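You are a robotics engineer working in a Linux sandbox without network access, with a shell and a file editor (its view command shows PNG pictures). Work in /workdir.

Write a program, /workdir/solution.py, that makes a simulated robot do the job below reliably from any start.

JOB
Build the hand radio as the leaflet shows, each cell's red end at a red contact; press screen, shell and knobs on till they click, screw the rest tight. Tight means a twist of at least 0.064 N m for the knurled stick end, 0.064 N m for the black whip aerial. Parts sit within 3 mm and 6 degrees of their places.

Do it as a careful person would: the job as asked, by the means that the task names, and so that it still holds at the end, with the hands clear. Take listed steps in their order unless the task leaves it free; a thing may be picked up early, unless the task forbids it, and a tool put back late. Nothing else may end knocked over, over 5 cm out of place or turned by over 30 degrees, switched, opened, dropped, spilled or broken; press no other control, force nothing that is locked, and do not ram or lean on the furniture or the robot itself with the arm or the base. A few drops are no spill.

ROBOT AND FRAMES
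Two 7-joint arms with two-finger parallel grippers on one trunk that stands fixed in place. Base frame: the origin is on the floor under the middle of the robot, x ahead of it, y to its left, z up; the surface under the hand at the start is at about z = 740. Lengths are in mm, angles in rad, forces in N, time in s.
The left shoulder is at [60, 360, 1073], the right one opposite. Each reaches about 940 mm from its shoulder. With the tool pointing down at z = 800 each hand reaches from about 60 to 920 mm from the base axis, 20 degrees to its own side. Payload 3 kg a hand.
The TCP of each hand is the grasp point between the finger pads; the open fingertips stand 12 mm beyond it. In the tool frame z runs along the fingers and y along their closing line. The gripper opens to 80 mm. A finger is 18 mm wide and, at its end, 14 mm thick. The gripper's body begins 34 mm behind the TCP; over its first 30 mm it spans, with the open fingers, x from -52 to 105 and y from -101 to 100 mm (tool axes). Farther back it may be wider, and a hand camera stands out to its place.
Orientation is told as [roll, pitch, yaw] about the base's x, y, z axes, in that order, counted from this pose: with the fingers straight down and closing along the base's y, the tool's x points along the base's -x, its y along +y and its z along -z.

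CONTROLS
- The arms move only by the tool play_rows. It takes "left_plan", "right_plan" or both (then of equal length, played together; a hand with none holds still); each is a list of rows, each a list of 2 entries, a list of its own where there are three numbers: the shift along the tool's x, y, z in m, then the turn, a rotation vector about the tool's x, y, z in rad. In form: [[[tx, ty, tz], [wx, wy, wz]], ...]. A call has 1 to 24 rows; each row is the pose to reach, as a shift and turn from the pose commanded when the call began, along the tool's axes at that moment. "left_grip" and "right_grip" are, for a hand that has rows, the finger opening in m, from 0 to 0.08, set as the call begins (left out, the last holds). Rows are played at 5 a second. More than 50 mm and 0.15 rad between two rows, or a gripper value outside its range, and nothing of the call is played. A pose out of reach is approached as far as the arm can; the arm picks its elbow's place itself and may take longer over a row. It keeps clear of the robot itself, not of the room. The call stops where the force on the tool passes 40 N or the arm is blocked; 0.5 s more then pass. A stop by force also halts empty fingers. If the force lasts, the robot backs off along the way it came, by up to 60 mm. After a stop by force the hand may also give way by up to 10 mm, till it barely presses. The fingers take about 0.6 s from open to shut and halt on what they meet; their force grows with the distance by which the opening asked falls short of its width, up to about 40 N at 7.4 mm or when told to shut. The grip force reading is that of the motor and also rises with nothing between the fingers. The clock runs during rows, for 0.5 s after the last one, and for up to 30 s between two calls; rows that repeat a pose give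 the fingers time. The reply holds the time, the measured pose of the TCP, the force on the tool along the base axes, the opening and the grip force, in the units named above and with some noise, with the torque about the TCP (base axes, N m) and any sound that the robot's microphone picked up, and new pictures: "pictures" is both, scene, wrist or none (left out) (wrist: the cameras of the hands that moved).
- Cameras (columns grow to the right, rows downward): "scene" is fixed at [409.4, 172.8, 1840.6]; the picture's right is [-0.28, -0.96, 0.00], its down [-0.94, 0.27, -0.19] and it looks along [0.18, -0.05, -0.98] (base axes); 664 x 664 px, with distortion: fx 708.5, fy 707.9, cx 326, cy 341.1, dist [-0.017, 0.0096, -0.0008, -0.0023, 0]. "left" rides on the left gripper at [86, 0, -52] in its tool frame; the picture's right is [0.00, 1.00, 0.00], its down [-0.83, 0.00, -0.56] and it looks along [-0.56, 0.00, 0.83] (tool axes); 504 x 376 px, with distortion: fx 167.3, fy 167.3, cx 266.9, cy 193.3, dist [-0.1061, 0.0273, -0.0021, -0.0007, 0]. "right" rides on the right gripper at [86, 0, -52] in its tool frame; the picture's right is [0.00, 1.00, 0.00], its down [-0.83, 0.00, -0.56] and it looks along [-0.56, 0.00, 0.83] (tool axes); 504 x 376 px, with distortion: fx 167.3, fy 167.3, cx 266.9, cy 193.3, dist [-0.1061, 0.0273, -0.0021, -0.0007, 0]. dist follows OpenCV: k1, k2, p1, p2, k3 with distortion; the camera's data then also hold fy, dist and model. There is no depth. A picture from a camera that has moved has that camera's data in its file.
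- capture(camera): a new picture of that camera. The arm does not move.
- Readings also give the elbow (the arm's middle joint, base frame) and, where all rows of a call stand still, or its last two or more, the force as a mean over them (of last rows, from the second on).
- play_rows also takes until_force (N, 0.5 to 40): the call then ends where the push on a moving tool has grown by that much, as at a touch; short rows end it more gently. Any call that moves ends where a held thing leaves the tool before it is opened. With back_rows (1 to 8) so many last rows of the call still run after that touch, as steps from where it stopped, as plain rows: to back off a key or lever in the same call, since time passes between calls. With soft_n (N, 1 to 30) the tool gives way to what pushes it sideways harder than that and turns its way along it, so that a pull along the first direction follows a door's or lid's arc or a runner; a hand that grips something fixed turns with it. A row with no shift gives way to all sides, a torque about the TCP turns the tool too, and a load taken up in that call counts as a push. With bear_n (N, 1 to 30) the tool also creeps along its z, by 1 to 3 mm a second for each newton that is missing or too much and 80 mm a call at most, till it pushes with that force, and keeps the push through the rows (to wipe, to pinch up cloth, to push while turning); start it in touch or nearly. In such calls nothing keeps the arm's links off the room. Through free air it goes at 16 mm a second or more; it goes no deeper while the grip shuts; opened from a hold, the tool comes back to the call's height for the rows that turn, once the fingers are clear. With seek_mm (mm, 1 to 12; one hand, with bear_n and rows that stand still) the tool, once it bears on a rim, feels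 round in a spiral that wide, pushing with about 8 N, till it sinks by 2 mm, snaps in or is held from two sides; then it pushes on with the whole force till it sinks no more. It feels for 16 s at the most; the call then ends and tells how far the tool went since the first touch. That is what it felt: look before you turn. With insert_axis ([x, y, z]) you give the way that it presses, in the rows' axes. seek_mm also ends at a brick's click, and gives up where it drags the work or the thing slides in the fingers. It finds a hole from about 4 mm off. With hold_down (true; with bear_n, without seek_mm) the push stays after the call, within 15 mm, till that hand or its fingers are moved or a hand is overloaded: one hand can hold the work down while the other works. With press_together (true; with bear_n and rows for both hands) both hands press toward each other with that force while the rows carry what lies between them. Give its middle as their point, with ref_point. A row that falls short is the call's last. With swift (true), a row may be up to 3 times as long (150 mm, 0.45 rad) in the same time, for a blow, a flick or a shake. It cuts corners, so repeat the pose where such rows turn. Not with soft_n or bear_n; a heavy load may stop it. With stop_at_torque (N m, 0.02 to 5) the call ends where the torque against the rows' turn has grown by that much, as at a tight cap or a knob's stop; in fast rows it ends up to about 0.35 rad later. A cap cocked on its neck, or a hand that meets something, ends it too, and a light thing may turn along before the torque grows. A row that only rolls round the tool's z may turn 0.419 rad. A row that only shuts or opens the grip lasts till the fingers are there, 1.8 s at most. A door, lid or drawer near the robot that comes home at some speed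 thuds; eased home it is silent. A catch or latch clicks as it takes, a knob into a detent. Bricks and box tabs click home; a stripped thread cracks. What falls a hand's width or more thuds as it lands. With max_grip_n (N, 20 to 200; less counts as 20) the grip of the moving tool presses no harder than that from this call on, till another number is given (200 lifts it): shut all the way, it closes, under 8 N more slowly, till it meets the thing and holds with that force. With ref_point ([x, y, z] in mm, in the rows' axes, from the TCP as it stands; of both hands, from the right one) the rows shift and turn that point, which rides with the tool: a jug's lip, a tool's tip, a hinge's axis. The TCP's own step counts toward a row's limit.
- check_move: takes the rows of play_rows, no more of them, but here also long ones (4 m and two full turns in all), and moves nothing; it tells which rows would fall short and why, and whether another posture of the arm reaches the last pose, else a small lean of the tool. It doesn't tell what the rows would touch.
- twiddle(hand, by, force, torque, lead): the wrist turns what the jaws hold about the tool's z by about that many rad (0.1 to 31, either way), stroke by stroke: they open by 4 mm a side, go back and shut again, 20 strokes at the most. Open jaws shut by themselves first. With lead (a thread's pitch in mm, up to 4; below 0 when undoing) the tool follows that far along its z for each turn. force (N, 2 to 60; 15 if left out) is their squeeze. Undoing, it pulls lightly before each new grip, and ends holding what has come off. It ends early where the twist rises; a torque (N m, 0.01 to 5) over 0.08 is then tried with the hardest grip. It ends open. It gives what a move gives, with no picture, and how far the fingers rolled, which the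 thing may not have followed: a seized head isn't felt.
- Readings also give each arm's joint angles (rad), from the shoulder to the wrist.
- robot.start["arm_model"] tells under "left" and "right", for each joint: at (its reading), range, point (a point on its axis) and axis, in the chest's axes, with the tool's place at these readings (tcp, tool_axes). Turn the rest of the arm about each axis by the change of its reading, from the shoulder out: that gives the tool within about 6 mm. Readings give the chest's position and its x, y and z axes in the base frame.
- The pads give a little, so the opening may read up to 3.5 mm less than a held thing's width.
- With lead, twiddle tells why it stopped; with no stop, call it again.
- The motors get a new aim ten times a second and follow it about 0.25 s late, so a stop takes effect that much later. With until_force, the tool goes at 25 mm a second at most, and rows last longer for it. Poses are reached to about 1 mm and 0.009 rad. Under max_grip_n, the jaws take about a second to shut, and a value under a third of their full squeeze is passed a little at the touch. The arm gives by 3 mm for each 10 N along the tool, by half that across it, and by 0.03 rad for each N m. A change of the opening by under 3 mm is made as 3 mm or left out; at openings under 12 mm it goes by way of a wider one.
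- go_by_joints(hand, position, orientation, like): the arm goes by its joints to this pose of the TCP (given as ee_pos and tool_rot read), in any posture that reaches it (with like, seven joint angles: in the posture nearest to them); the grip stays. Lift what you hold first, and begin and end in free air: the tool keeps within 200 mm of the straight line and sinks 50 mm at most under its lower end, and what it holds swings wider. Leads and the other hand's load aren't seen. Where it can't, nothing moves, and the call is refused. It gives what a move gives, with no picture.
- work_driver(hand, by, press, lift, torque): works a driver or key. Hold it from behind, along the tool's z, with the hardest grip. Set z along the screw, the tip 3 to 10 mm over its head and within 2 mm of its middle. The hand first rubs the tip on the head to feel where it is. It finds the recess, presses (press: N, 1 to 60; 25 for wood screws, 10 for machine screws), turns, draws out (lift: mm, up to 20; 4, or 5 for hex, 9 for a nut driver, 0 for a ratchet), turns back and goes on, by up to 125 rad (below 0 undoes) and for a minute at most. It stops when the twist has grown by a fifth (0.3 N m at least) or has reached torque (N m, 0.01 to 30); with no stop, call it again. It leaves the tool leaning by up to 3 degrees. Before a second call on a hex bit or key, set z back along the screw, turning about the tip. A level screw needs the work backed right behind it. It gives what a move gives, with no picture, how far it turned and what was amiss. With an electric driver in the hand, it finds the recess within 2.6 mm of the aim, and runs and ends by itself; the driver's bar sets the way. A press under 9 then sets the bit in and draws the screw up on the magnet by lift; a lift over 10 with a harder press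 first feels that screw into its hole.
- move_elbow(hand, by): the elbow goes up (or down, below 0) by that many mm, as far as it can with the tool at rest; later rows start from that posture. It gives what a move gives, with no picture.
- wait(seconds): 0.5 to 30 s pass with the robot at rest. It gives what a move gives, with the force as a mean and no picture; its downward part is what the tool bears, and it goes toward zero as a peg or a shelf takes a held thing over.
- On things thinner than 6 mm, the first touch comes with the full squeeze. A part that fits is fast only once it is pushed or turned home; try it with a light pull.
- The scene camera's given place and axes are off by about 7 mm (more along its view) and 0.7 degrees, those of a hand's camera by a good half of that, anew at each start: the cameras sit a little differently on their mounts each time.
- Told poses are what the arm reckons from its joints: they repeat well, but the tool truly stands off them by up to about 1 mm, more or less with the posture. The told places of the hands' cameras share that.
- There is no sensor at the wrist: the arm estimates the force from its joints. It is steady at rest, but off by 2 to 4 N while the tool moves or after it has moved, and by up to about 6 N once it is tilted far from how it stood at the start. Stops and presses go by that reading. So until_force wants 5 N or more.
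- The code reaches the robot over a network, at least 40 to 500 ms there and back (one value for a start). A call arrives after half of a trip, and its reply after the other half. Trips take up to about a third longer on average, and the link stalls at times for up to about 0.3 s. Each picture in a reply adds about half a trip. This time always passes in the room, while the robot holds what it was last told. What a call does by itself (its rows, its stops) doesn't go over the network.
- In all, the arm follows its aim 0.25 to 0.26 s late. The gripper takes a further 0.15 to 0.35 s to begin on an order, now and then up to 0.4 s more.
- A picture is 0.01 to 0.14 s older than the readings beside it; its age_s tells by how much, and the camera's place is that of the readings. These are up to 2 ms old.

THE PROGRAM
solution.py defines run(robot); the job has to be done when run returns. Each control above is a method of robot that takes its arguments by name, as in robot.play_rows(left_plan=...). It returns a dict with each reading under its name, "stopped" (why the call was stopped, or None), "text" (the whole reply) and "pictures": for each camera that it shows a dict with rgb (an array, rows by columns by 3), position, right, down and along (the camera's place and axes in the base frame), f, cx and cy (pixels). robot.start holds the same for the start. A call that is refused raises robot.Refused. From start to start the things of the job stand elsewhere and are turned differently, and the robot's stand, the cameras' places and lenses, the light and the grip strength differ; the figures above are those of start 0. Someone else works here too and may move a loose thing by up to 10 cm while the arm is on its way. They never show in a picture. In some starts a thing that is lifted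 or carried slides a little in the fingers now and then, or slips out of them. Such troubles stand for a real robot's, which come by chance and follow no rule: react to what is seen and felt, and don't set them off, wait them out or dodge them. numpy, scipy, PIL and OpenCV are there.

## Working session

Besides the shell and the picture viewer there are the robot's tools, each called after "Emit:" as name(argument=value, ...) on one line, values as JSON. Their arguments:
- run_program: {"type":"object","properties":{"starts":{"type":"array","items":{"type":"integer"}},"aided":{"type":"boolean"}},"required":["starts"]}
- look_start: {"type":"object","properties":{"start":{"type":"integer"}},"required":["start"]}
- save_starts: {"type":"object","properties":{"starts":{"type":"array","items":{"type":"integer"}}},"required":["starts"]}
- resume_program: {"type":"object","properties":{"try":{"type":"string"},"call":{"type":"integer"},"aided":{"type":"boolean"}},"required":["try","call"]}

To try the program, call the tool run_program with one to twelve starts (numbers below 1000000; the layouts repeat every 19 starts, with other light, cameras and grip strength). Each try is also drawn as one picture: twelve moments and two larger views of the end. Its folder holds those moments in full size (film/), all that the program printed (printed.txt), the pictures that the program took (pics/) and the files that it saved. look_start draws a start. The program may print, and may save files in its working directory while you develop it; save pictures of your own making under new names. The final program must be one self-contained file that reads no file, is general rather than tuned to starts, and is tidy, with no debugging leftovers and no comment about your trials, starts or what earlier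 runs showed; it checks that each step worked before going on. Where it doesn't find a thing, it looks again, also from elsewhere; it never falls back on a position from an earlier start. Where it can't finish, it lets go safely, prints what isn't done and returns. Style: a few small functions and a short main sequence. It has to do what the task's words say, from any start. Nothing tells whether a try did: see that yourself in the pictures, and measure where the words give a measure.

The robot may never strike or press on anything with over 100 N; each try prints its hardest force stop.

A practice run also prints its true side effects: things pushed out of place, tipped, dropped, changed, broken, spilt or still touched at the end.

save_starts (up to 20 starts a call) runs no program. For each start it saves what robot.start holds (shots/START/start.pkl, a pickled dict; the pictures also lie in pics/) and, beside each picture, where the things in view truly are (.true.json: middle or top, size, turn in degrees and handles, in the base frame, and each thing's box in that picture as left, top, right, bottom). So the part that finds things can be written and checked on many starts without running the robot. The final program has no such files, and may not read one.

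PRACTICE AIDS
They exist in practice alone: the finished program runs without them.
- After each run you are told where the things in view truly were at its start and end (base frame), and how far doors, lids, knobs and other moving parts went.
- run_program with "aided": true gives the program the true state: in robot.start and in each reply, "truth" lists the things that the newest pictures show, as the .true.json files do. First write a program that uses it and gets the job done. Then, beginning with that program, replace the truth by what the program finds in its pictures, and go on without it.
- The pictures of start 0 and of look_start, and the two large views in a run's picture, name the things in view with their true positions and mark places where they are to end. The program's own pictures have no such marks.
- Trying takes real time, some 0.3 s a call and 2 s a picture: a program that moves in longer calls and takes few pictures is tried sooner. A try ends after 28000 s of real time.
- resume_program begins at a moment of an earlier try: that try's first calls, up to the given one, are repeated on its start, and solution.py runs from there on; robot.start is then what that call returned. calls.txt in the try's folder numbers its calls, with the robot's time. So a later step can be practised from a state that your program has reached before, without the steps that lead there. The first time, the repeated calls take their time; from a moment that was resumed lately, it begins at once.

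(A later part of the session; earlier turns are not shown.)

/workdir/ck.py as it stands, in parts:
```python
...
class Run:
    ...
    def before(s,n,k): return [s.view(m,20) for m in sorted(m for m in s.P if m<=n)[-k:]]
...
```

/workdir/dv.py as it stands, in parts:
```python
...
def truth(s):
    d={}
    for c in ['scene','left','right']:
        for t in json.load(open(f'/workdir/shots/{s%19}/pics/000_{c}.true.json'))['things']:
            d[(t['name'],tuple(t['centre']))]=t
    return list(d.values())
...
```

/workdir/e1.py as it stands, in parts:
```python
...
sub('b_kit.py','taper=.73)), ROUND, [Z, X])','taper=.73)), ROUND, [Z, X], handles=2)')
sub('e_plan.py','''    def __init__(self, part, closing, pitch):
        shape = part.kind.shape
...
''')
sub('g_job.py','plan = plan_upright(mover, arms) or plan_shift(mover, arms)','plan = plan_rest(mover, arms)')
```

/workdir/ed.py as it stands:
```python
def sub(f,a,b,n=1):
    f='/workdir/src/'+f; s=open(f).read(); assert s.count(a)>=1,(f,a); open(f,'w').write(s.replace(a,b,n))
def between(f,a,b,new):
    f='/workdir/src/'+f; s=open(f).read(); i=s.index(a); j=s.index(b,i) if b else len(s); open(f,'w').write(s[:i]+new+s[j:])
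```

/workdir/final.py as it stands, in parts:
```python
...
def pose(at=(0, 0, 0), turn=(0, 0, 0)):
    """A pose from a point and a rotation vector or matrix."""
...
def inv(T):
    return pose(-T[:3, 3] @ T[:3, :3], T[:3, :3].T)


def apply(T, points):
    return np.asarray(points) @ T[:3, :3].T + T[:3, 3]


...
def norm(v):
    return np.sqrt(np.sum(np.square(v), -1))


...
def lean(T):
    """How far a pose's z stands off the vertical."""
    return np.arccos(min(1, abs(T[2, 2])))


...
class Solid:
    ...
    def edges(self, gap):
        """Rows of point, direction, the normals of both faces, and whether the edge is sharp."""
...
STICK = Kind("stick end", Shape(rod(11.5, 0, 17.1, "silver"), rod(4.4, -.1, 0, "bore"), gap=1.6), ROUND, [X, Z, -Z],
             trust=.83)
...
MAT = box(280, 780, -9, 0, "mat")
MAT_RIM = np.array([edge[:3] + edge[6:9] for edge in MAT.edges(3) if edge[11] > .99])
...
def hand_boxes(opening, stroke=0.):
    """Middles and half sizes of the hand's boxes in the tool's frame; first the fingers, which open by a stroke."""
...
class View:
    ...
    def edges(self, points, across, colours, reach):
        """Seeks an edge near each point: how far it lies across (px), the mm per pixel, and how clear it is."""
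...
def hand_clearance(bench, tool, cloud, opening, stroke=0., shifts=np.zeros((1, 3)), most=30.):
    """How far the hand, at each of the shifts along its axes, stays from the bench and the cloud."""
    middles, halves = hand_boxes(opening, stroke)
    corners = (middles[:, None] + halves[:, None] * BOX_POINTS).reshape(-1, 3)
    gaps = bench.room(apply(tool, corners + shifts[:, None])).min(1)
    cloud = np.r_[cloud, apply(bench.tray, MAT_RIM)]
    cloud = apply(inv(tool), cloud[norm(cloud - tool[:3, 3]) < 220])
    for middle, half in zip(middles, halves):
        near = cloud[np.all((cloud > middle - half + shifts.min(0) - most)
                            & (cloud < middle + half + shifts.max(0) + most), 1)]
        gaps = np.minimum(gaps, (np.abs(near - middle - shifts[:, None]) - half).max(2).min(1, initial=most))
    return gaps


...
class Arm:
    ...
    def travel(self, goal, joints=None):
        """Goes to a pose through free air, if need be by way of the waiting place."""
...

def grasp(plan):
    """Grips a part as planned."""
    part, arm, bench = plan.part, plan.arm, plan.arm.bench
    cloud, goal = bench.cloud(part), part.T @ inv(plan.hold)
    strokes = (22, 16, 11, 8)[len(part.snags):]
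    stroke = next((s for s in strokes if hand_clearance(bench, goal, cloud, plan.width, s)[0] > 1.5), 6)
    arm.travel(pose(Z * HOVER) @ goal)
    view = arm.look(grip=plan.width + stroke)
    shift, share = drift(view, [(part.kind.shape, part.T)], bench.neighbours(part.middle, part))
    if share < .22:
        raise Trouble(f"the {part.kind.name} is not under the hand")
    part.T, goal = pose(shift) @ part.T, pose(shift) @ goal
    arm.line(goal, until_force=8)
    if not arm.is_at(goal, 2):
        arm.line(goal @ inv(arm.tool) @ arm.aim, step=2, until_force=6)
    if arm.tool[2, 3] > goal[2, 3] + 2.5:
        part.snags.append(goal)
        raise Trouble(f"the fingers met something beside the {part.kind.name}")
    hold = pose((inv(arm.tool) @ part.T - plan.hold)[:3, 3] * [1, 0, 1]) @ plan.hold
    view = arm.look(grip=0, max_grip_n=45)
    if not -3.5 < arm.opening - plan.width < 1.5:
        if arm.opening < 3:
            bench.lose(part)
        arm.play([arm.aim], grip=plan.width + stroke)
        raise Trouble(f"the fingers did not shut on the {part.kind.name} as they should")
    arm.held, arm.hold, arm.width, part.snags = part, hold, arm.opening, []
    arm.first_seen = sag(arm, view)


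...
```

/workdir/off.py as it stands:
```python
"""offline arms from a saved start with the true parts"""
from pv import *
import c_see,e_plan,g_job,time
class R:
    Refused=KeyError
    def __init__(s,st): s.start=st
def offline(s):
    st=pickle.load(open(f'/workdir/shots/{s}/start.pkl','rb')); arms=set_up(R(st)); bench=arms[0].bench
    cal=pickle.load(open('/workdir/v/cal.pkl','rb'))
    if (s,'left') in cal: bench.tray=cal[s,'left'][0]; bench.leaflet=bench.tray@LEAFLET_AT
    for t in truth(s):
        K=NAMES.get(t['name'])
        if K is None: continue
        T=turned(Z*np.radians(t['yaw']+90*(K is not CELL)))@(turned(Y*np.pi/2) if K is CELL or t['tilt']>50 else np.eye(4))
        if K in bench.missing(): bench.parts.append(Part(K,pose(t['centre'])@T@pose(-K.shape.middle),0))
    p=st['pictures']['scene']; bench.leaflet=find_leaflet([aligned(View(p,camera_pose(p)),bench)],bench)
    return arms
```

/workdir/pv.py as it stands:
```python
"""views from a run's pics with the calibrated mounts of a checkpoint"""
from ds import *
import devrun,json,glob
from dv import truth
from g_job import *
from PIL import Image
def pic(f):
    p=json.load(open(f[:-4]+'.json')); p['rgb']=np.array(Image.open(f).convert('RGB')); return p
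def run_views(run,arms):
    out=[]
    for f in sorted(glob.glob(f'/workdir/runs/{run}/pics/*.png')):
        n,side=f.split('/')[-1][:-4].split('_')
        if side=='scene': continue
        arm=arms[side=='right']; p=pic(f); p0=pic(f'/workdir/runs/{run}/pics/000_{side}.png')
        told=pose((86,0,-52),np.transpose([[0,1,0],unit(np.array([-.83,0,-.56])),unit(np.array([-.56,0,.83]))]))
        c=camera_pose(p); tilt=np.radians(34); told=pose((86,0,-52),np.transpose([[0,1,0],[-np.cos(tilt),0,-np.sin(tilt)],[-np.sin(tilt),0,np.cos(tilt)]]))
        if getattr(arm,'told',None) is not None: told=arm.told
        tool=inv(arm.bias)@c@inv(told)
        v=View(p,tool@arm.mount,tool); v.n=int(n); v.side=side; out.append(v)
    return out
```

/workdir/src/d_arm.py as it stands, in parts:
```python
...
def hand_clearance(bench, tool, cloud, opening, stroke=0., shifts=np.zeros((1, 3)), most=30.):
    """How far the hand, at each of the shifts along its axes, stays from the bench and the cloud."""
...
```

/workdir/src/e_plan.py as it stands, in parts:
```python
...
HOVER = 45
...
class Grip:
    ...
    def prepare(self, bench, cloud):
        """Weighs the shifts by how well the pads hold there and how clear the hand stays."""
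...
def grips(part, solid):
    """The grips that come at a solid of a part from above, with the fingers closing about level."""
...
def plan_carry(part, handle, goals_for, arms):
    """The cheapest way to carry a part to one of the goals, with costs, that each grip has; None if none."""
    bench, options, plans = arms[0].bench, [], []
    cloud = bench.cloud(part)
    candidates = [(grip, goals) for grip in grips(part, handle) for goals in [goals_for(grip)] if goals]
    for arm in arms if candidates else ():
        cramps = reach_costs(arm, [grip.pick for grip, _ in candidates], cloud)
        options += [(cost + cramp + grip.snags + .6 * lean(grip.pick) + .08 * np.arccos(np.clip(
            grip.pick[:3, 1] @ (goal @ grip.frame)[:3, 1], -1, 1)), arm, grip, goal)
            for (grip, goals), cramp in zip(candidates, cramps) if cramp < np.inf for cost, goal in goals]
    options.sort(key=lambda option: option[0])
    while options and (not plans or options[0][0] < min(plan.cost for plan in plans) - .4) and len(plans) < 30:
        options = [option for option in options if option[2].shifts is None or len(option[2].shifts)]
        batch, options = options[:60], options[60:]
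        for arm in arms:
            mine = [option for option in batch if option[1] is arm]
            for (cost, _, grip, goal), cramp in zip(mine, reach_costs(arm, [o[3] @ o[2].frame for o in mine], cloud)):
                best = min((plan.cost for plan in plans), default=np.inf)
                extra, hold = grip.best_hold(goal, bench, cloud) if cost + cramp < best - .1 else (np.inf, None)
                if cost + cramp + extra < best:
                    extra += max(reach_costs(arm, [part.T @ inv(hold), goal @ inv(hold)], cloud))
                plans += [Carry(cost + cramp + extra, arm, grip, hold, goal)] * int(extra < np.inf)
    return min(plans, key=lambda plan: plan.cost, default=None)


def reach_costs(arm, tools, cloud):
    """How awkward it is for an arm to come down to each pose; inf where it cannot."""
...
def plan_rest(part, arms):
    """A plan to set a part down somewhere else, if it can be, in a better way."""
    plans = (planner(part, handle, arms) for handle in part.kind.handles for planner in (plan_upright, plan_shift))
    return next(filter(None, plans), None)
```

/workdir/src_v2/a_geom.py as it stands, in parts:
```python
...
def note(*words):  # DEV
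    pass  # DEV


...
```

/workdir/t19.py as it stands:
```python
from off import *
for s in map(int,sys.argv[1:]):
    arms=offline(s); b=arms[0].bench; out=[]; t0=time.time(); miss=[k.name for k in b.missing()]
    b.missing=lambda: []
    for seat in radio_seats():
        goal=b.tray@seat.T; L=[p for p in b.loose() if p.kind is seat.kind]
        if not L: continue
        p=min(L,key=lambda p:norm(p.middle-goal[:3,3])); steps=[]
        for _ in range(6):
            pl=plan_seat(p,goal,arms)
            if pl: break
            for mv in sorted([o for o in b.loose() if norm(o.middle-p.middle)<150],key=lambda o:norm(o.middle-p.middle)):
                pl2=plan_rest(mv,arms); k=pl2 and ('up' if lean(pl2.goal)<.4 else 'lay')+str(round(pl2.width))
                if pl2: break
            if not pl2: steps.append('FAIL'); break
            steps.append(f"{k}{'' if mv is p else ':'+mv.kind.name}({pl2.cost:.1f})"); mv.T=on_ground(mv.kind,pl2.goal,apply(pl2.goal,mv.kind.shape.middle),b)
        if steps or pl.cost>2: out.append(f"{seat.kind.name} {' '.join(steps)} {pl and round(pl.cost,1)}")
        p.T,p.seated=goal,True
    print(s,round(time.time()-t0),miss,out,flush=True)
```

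```bash
cd /workdir; cat > t80.py <<'E'
from off import *
import d_arm
for s,k in ((6,1),(7,0),(7,1)):
    arms=offline(s); b=arms[0].bench; b.missing=lambda: []
    S=[p for p in b.parts if p.kind is STICK]; p=S[k]; b.parts=[p]
    print(s,apply(inv(b.tray),p.middle).round(1),[ (t['name'],t['centre'],t['yaw']) for t in truth(s) if 'mat' in t['name'] or 'lower' in t['name']])
    cloud=b.cloud(p)
    G=grips(p,p.kind.handles[0])
    for g in G:
        g.prepare(b,cloud)
        if len(g.shifts):
            r=[reach_costs(a,[g.pick],cloud)[0] for a in arms]
            print('  w',round(g.width,1),'z',g.pick[:3,2].round(2),'y',g.pick[:3,1].round(2),'n',len(g.shifts),'cost',g.costs.min().round(2),g.shifts[g.costs.argmin()],np.round(r,1))
E
python t80.py
```

```text
6 [-154.2 -303.2   -3.2] []
7 [-160.8 -258.3   -3.6] []
  w 11.6 z [ 0.49  0.08 -0.87] y [-0.16  0.99  0.  ] n 7 cost 1.94 [-6.  0. -9.] [0.5 inf]
  w 11.6 z [ 0.42  0.07 -0.91] y [-0.16  0.99  0.  ] n 11 cost 1.8 [ -4.   0. -10.] [0.1 inf]
  w 11.6 z [ 0.34  0.05 -0.94] y [-0.16  0.99  0.  ] n 15 cost 1.54 [ -2.   0. -10.] [ 0. inf]
  w 11.6 z [ 0.26  0.04 -0.97] y [-0.16  0.99  0.  ] n 17 cost 1.1 [  0.   0. -10.] [ 0. inf]
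  w 11.6 z [ 0.17  0.03 -0.98] y [-0.16  0.99  0.  ] n 31 cost 0.61 [-2.  0. -9.] [0.  1.5]
  w 11.6 z [ 0.09  0.01 -1.  ] y [-0.16  0.99  0.  ] n 48 cost 0.38 [-2.  0. -9.] [0. 1.]
  w 11.6 z [-0. -0. -1.] y [-0.16  0.99  0.  ] n 69 cost 0.2 [ 0.  0. -9.] [0.  0.6]
  w 11.6 z [-0.09 -0.01 -1.  ] y [-0.16  0.99  0.  ] n 49 cost 0.38 [ 2.  0. -9.] [0.  0.2]
  w 11.6 z [-0.17 -0.03 -0.98] y [-0.16  0.99  0.  ] n 38 cost 0.61 [ 2.  0. -9.] [0. 0.]
  w 11.6 z [-0.26 -0.04 -0.97] y [-0.16  0.99  0.  ] n 27 cost 1.1 [  0.   0. -10.] [0. 0.]
  w 11.6 z [-0.34 -0.05 -0.94] y [-0.16  0.99  0.  ] n 22 cost 1.54 [  2.   0. -10.] [0. 0.]
  w 11.6 z [-0.42 -0.07 -0.91] y [-0.16  0.99  0.  ] n 16 cost 1.79 [ 6.  0. -9.] [0. 0.]
  w 11.6 z [-0.49 -0.08 -0.87] y [-0.16  0.99  0.  ] n 11 cost 1.94 [ 6.  0. -9.] [0. 0.]
  w 11.6 z [-0.57 -0.09 -0.82] y [-0.16  0.99  0.  ] n 8 cost 2.03 [  5.   0. -10.] [0.1 0. ]
  w 11.6 z [-0.63 -0.1  -0.77] y [-0.16  0.99  0.  ] n 3 cost 2.07 [  4.   0. -11.] [0.9 0. ]
  w 11.6 z [-0.42 -0.07 -0.91] y [ 0.16 -0.99  0.  ] n 16 cost 1.79 [-6.  0. -9.] [0. 0.]
  w 11.6 z [-0.34 -0.05 -0.94] y [ 0.16 -0.99  0.  ] n 22 cost 1.54 [ -2.   0. -10.] [0. 0.]
  w 11.6 z [-0.26 -0.04 -0.97] y [ 0.16 -0.99  0.  ] n 27 cost 1.1 [  0.   0. -10.] [0. 0.]
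  w 11.6 z [-0.17 -0.03 -0.98] y [ 0.16 -0.99  0.  ] n 38 cost 0.61 [-2.  0. -9.] [0. 0.]
  w 11.6 z [-0.09 -0.01 -1.  ] y [ 0.16 -0.99  0.  ] n 49 cost 0.38 [-2.  0. -9.] [0.  0.2]
  w 11.6 z [-0. -0. -1.] y [ 0.16 -0.99  0.  ] n 69 cost 0.2 [ 0.  0. -9.] [0.  0.6]
  w 11.6 z [ 0.09  0.01 -1.  ] y [ 0.16 -0.99  0.  ] n 48 cost 0.38 [ 2.  0. -9.] [0. 1.]
  w 11.6 z [ 0.17  0.03 -0.98] y [ 0.16 -0.99  0.  ] n 31 cost 0.61 [ 2.  0. -9.] [0.  1.5]
  w 11.6 z [ 0.26  0.04 -0.97] y [ 0.16 -0.99  0.  ] n 17 cost 1.1 [  0.   0. -10.] [ 0. inf]
  w 11.6 z [ 0.34  0.05 -0.94] y [ 0.16 -0.99  0.  ] n 15 cost 1.54 [  2.   0. -10.] [ 0. inf]
  w 11.6 z [ 0.42  0.07 -0.91] y [ 0.16 -0.99  0.  ] n 11 cost 1.8 [  4.   0. -10.] [ 0. inf]
  w 11.6 z [ 0.49  0.08 -0.87] y [ 0.16 -0.99  0.  ] n 7 cost 1.94 [ 6.  0. -9.] [ 0. inf]
  w 11.6 z [ 0.57  0.09 -0.82] y [ 0.16 -0.99  0.  ] n 7 cost 2.03 [  5.   0. -10.] [ 0. inf]
  w 11.6 z [ 0.63  0.1  -0.77] y [ 0.16 -0.99  0.  ] n 6 cost 2.07 [  4.   0. -11.] [ 0. inf]
  w 11.6 z [ 0.7   0.11 -0.71] y [ 0.16 -0.99  0.  ] n 9 cost 2.12 [ 6.  0. -9.] [ 0. inf]
  w 11.6 z [ 0.76  0.12 -0.64] y [ 0.16 -0.99  0.  ] n 6 cost 2.08 [ 8.  0. -7.] [ 0. inf]
7 [-158.7 -301.3   -3.6] []
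```

```bash
cd /workdir; cat > t81.py <<'E'
from off import *
import d_arm
RIM=np.array([e[:3] for e in MAT.edges(1) if e[11]>.99])
d_arm.MAT_RIM=d_arm.MAT_RIM[:1]
def rimgap(b,tool,w,stroke,shifts):
    m,h=hand_boxes(w,stroke); c=apply(inv(tool),apply(b.tray,RIM)); c=c[norm(c)<120]
    return np.min([(np.abs(c-mm-shifts[:,None])-hh).max(2).min(1) for mm,hh in zip(m[:4],h[:4])],0)
for s,k in ((6,1),(7,1)):
    arms=offline(s); b=arms[0].bench; b.missing=lambda: []
    S=[p for p in b.parts if p.kind is STICK]; p=S[k]; b.parts=[p]
    print(s,apply(inv(b.tray),p.middle).round(1))
    pl=plan_rest(p,arms); T=p.T@inv(pl.hold); print(' plan',pl.cost,pl.width,T[:3,2].round(2),T[:3,1].round(2),[rimgap(b,T,pl.width,st,np.zeros((1,3))).round(1) for st in (4,6,8,11,16,22)],[hand_clearance(b,T,b.cloud(p),pl.width,st).round(1) for st in (4,6,8,11,16,22)])
    cloud=b.cloud(p)
    G=grips(p,p.kind.handles[0])
    for g in G:
        g.prepare(b,cloud)
        if len(g.shifts) and g.pick[0,1]>0:
            r=[reach_costs(a,[g.pick],cloud)[0] for a in arms]; gap=rimgap(b,g.pick,g.width,6,g.shifts); i=gap.argmax()
            print('  w',round(g.width,1),'z',g.pick[:3,2].round(2),'y',g.pick[:3,1].round(2),'n',len(g.shifts),'cost',g.costs.min().round(2),g.shifts[g.costs.argmin()],gap[g.costs.argmin()].round(1),'best gap',gap[i].round(1),g.shifts[i],g.costs[i].round(2),np.round(r,1))
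E
python t81.py
```

```text
6 [-154.2 -303.2   -3.2]
 plan 3.4331897413977996 17.1 [-0.32 -0.13 -0.94] [ 0.37 -0.93  0.  ] [array([0.8]), array([0.4]), array([0.3]), array([-0.3]), array([-0.9]), array([-1.7])] [array([1.9]), array([1.9]), array([1.9]), array([1.9]), array([-7.1]), array([-7.1])]
  w 17.1 z [-0.39 -0.16 -0.91] y [ 0.37 -0.93  0.  ] n 1 cost 1.86 [-6.  0. -9.] 0.3 best gap 0.3 [-6.  0. -9.] 1.86 [inf 0.4]
  w 17.1 z [-0.32 -0.13 -0.94] y [ 0.37 -0.93  0.  ] n 1 cost 1.82 [-6.  0. -9.] 0.4 best gap 0.4 [-6.  0. -9.] 1.82 [inf 0.4]
  w 17.1 z [-0.24 -0.1  -0.97] y [ 0.37 -0.93  0.  ] n 2 cost 1.78 [-6.  0. -9.] 0.8 best gap 0.8 [-6.  0. -9.] 1.78 [inf 0.5]
  w 17.1 z [ 0.39  0.16 -0.91] y [ 0.37 -0.93  0.  ] n 1 cost 2.07 [  4.   0. -11.] -1.5 best gap -1.5 [  4.   0. -11.] 2.07 [inf inf]
  w 17.1 z [ 0.46  0.19 -0.87] y [ 0.37 -0.93  0.  ] n 4 cost 1.78 [  4.   0. -11.] -1.0 best gap -1.0 [  2.   0. -11.] 1.92 [inf inf]
  w 17.1 z [ 0.53  0.21 -0.82] y [ 0.37 -0.93  0.  ] n 4 cost 1.86 [  4.   0. -11.] -0.5 best gap -0.5 [  4.   0. -11.] 1.86 [inf inf]
  w 17.1 z [ 0.6   0.24 -0.77] y [ 0.37 -0.93  0.  ] n 3 cost 1.93 [  4.   0. -11.] -0.1 best gap -0.1 [  4.   0. -11.] 1.93 [inf inf]
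  w 17.1 z [ 0.66  0.26 -0.71] y [ 0.37 -0.93  0.  ] n 2 cost 1.93 [ 6.  0. -9.] -1.3 best gap 0.4 [  4.   0. -11.] 1.99 [inf inf]
  w 17.1 z [ 0.71  0.29 -0.64] y [ 0.37 -0.93  0.  ] n 2 cost 1.93 [ 6.  0. -9.] -0.8 best gap 0.6 [  4.   0. -11.] 2.1 [inf inf]
7 [-158.7 -301.3   -3.6]
 plan 2.746678752696952 17.1 [-0.29 -0.19 -0.94] [-0.54  0.84 -0.  ] [array([1.2]), array([0.7]), array([0.6]), array([-0.1]), array([-0.9]), array([-2.2])] [array([1.6]), array([1.6]), array([1.6]), array([1.6]), array([-7.4]), array([-7.4])]
  w 17.1 z [-0.35 -0.23 -0.91] y [ 0.54 -0.84  0.  ] n 1 cost 1.97 [-6.  0. -9.] 0.7 best gap 0.7 [-6.  0. -9.] 1.97 [0.  0.3]
  w 17.1 z [-0.29 -0.19 -0.94] y [ 0.54 -0.84  0.  ] n 1 cost 1.91 [-6.  0. -9.] 0.7 best gap 0.7 [-6.  0. -9.] 1.91 [0.  0.3]
  w 17.1 z [ 0.35  0.23 -0.91] y [ 0.54 -0.84  0.  ] n 1 cost 2.25 [  4.   0. -11.] -1.3 best gap -1.3 [  4.   0. -11.] 2.25 [ 0. inf]
  w 17.1 z [ 0.42  0.27 -0.87] y [ 0.54 -0.84  0.  ] n 4 cost 1.87 [  4.   0. -11.] -0.9 best gap -0.9 [  2.   0. -11.] 2.1 [ 0. inf]
  w 17.1 z [ 0.48  0.31 -0.82] y [ 0.54 -0.84  0.  ] n 2 cost 1.95 [  4.   0. -11.] -0.3 best gap -0.3 [  4.   0. -11.] 1.95 [ 0. inf]
  w 17.1 z [ 0.54  0.35 -0.77] y [ 0.54 -0.84  0.  ] n 2 cost 2.04 [  4.   0. -11.] -0.0 best gap -0.0 [  4.   0. -11.] 2.04 [ 0. inf]
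  w 17.1 z [ 0.59  0.39 -0.71] y [ 0.54 -0.84  0.  ] n 2 cost 2.1 [ 6.  0. -9.] -0.9 best gap 0.5 [  4.   0. -11.] 2.16 [ 0. inf]
  w 17.1 z [ 0.64  0.42 -0.64] y [ 0.54 -0.84  0.  ] n 1 cost 2.1 [ 6.  0. -9.] -0.5 best gap -0.5 [ 6.  0. -9.] 2.1 [ 0. inf]
```

```bash
cd /workdir; python - <<'E'
from ed import *
sub('d_arm.py','''    cloud = np.r_[cloud, apply(bench.tray, MAT_RIM)]
''','')
sub('e_plan.py','cramp + grip.snags + .6','cramp + grip.snags / 2 + .6')
between('g_job.py','def grasp(plan):','    arm.travel(pose(Z * HOVER) @ goal)','''def stroke_for(plan):
    """How much wider than a part the fingers are to be opened; less where they have met something before."""
    bench, goal = plan.arm.bench, plan.part.T @ inv(plan.hold)
    cloud = np.r_[bench.cloud(plan.part), apply(bench.tray, MAT_RIM)]
    stroke = next((s for s in (22, 16, 11, 8) if hand_clearance(bench, goal, cloud, plan.width, s)[0] > 1.5), 6)
    return max(4, stroke * .7 ** len(plan.part.snags))


def grasp(plan):
    """Grips a part as planned."""
    part, arm, bench = plan.part, plan.arm, plan.arm.bench
    goal, stroke = part.T @ inv(plan.hold), stroke_for(plan)
    note("plan", part.kind.name, arm.side, plan.cost, inv(plan.hold)[:3, 3], lean(goal), lean(plan.goal @ inv(plan.hold)), lean(plan.goal))  # DEV
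''')
E
python build.py final.py; diff final_v2.py final.py; grep -nE "note\(|DEV|checkpoint|state\(" final.py
```

```text
1926 lines; longest 120
242a243
> MAT_RIM = np.array([edge[:3] + edge[6:9] for edge in MAT.edges(3) if edge[11] > .99])
269c270
<     """One part, where it was last seen."""
---
>     """One part, where it was last seen, and the poses of the hand at which it could not be gripped."""
272c273
<         self.kind, self.T, self.score, self.seated = kind, T, score, False
---
>         self.kind, self.T, self.score, self.seated, self.snags = kind, T, score, False, []
1125a1127,1128
>         self.snags = sum(self.pick[:3, 2] @ T[:3, 2] > .99 and abs(self.pick[:3, 1] @ T[:3, 1]) > .8
>                          for T in part.snags)
1200c1203
<         options += [(cost + cramp + .6 * lean(grip.pick) + .08 * np.arccos(np.clip(
---
>         options += [(cost + cramp + grip.snags / 2 + .6 * lean(grip.pick) + .08 * np.arccos(np.clip(
1578a1582,1589
> def stroke_for(plan):
>     """How much wider than a part the fingers are to be opened; less where they have met something before."""
>     bench, goal = plan.arm.bench, plan.part.T @ inv(plan.hold)
>     cloud = np.r_[bench.cloud(plan.part), apply(bench.tray, MAT_RIM)]
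>     stroke = next((s for s in (22, 16, 11, 8) if hand_clearance(bench, goal, cloud, plan.width, s)[0] > 1.5), 6)
>     return max(4, stroke * .7 ** len(plan.part.snags))
> 
> 
1582,1583c1593
<     cloud, goal = bench.cloud(part), part.T @ inv(plan.hold)
<     stroke = next((s for s in (22, 16, 11, 8) if hand_clearance(bench, goal, cloud, plan.width, s)[0] > 1.5), 6)
---
>     goal, stroke = part.T @ inv(plan.hold), stroke_for(plan)
1593a1604
>         part.snags.append(goal)
1602c1613
<     arm.held, arm.hold, arm.width = part, hold, arm.opening
---
>     arm.held, arm.hold, arm.width, part.snags = part, hold, arm.opening, []
1690c1701
< TRIES, PATIENCE = 8, 4500  # for each seat, and s in all
---
> TRIES, PATIENCE = 12, 4500  # for each seat, and s in all
1748c1759
<             if seat.kind in SCREWED and arm.tool[2, 3] < touch - 3:
---
>             if seat.kind in SCREWED and arm.tool[2, 3] < touch - 3 or seat.kind in CLICKED and arm.clicked:
1773,1774c1784,1785
<     for _ in range(4):
<         reply = arm.read(arm.robot.twiddle(hand=arm.side, by=20, lead=.7, torque=TIGHT))
---
>     for squeeze in (15, 15, 15, 30, 45):
>         reply = arm.read(arm.robot.twiddle(hand=arm.side, by=20, force=squeeze, lead=.7, torque=TIGHT))
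1807c1818,1819
<         seat.clicked, view = False, carry(arm, plan.goal)
---
>         seat.clicked &= seat.kind is SCREEN  # a screen that has clicked brings the board along
>         view = carry(arm, plan.goal)
```

```bash
cd /workdir; cp final.py solution.py; python -c "import solution"; python t19.py 6 7
```

```text
6 25 [] ['speaker  2.2', 'board  2.3', 'screen lay9(5.4) up40(6.2) 1.1', 'blue gimbal up44(2.9) 1.8', 'stick end up12(3.5) 0.2', 'stick end lay17(3.4) up12(6.4) 0.3']
7 19 [] ['board  2.3', 'pot up22(2.4) 0.7', 'stick end up12(3.8) 0.2', 'stick end lay17(2.7) up12(6.8) 0.2']
```

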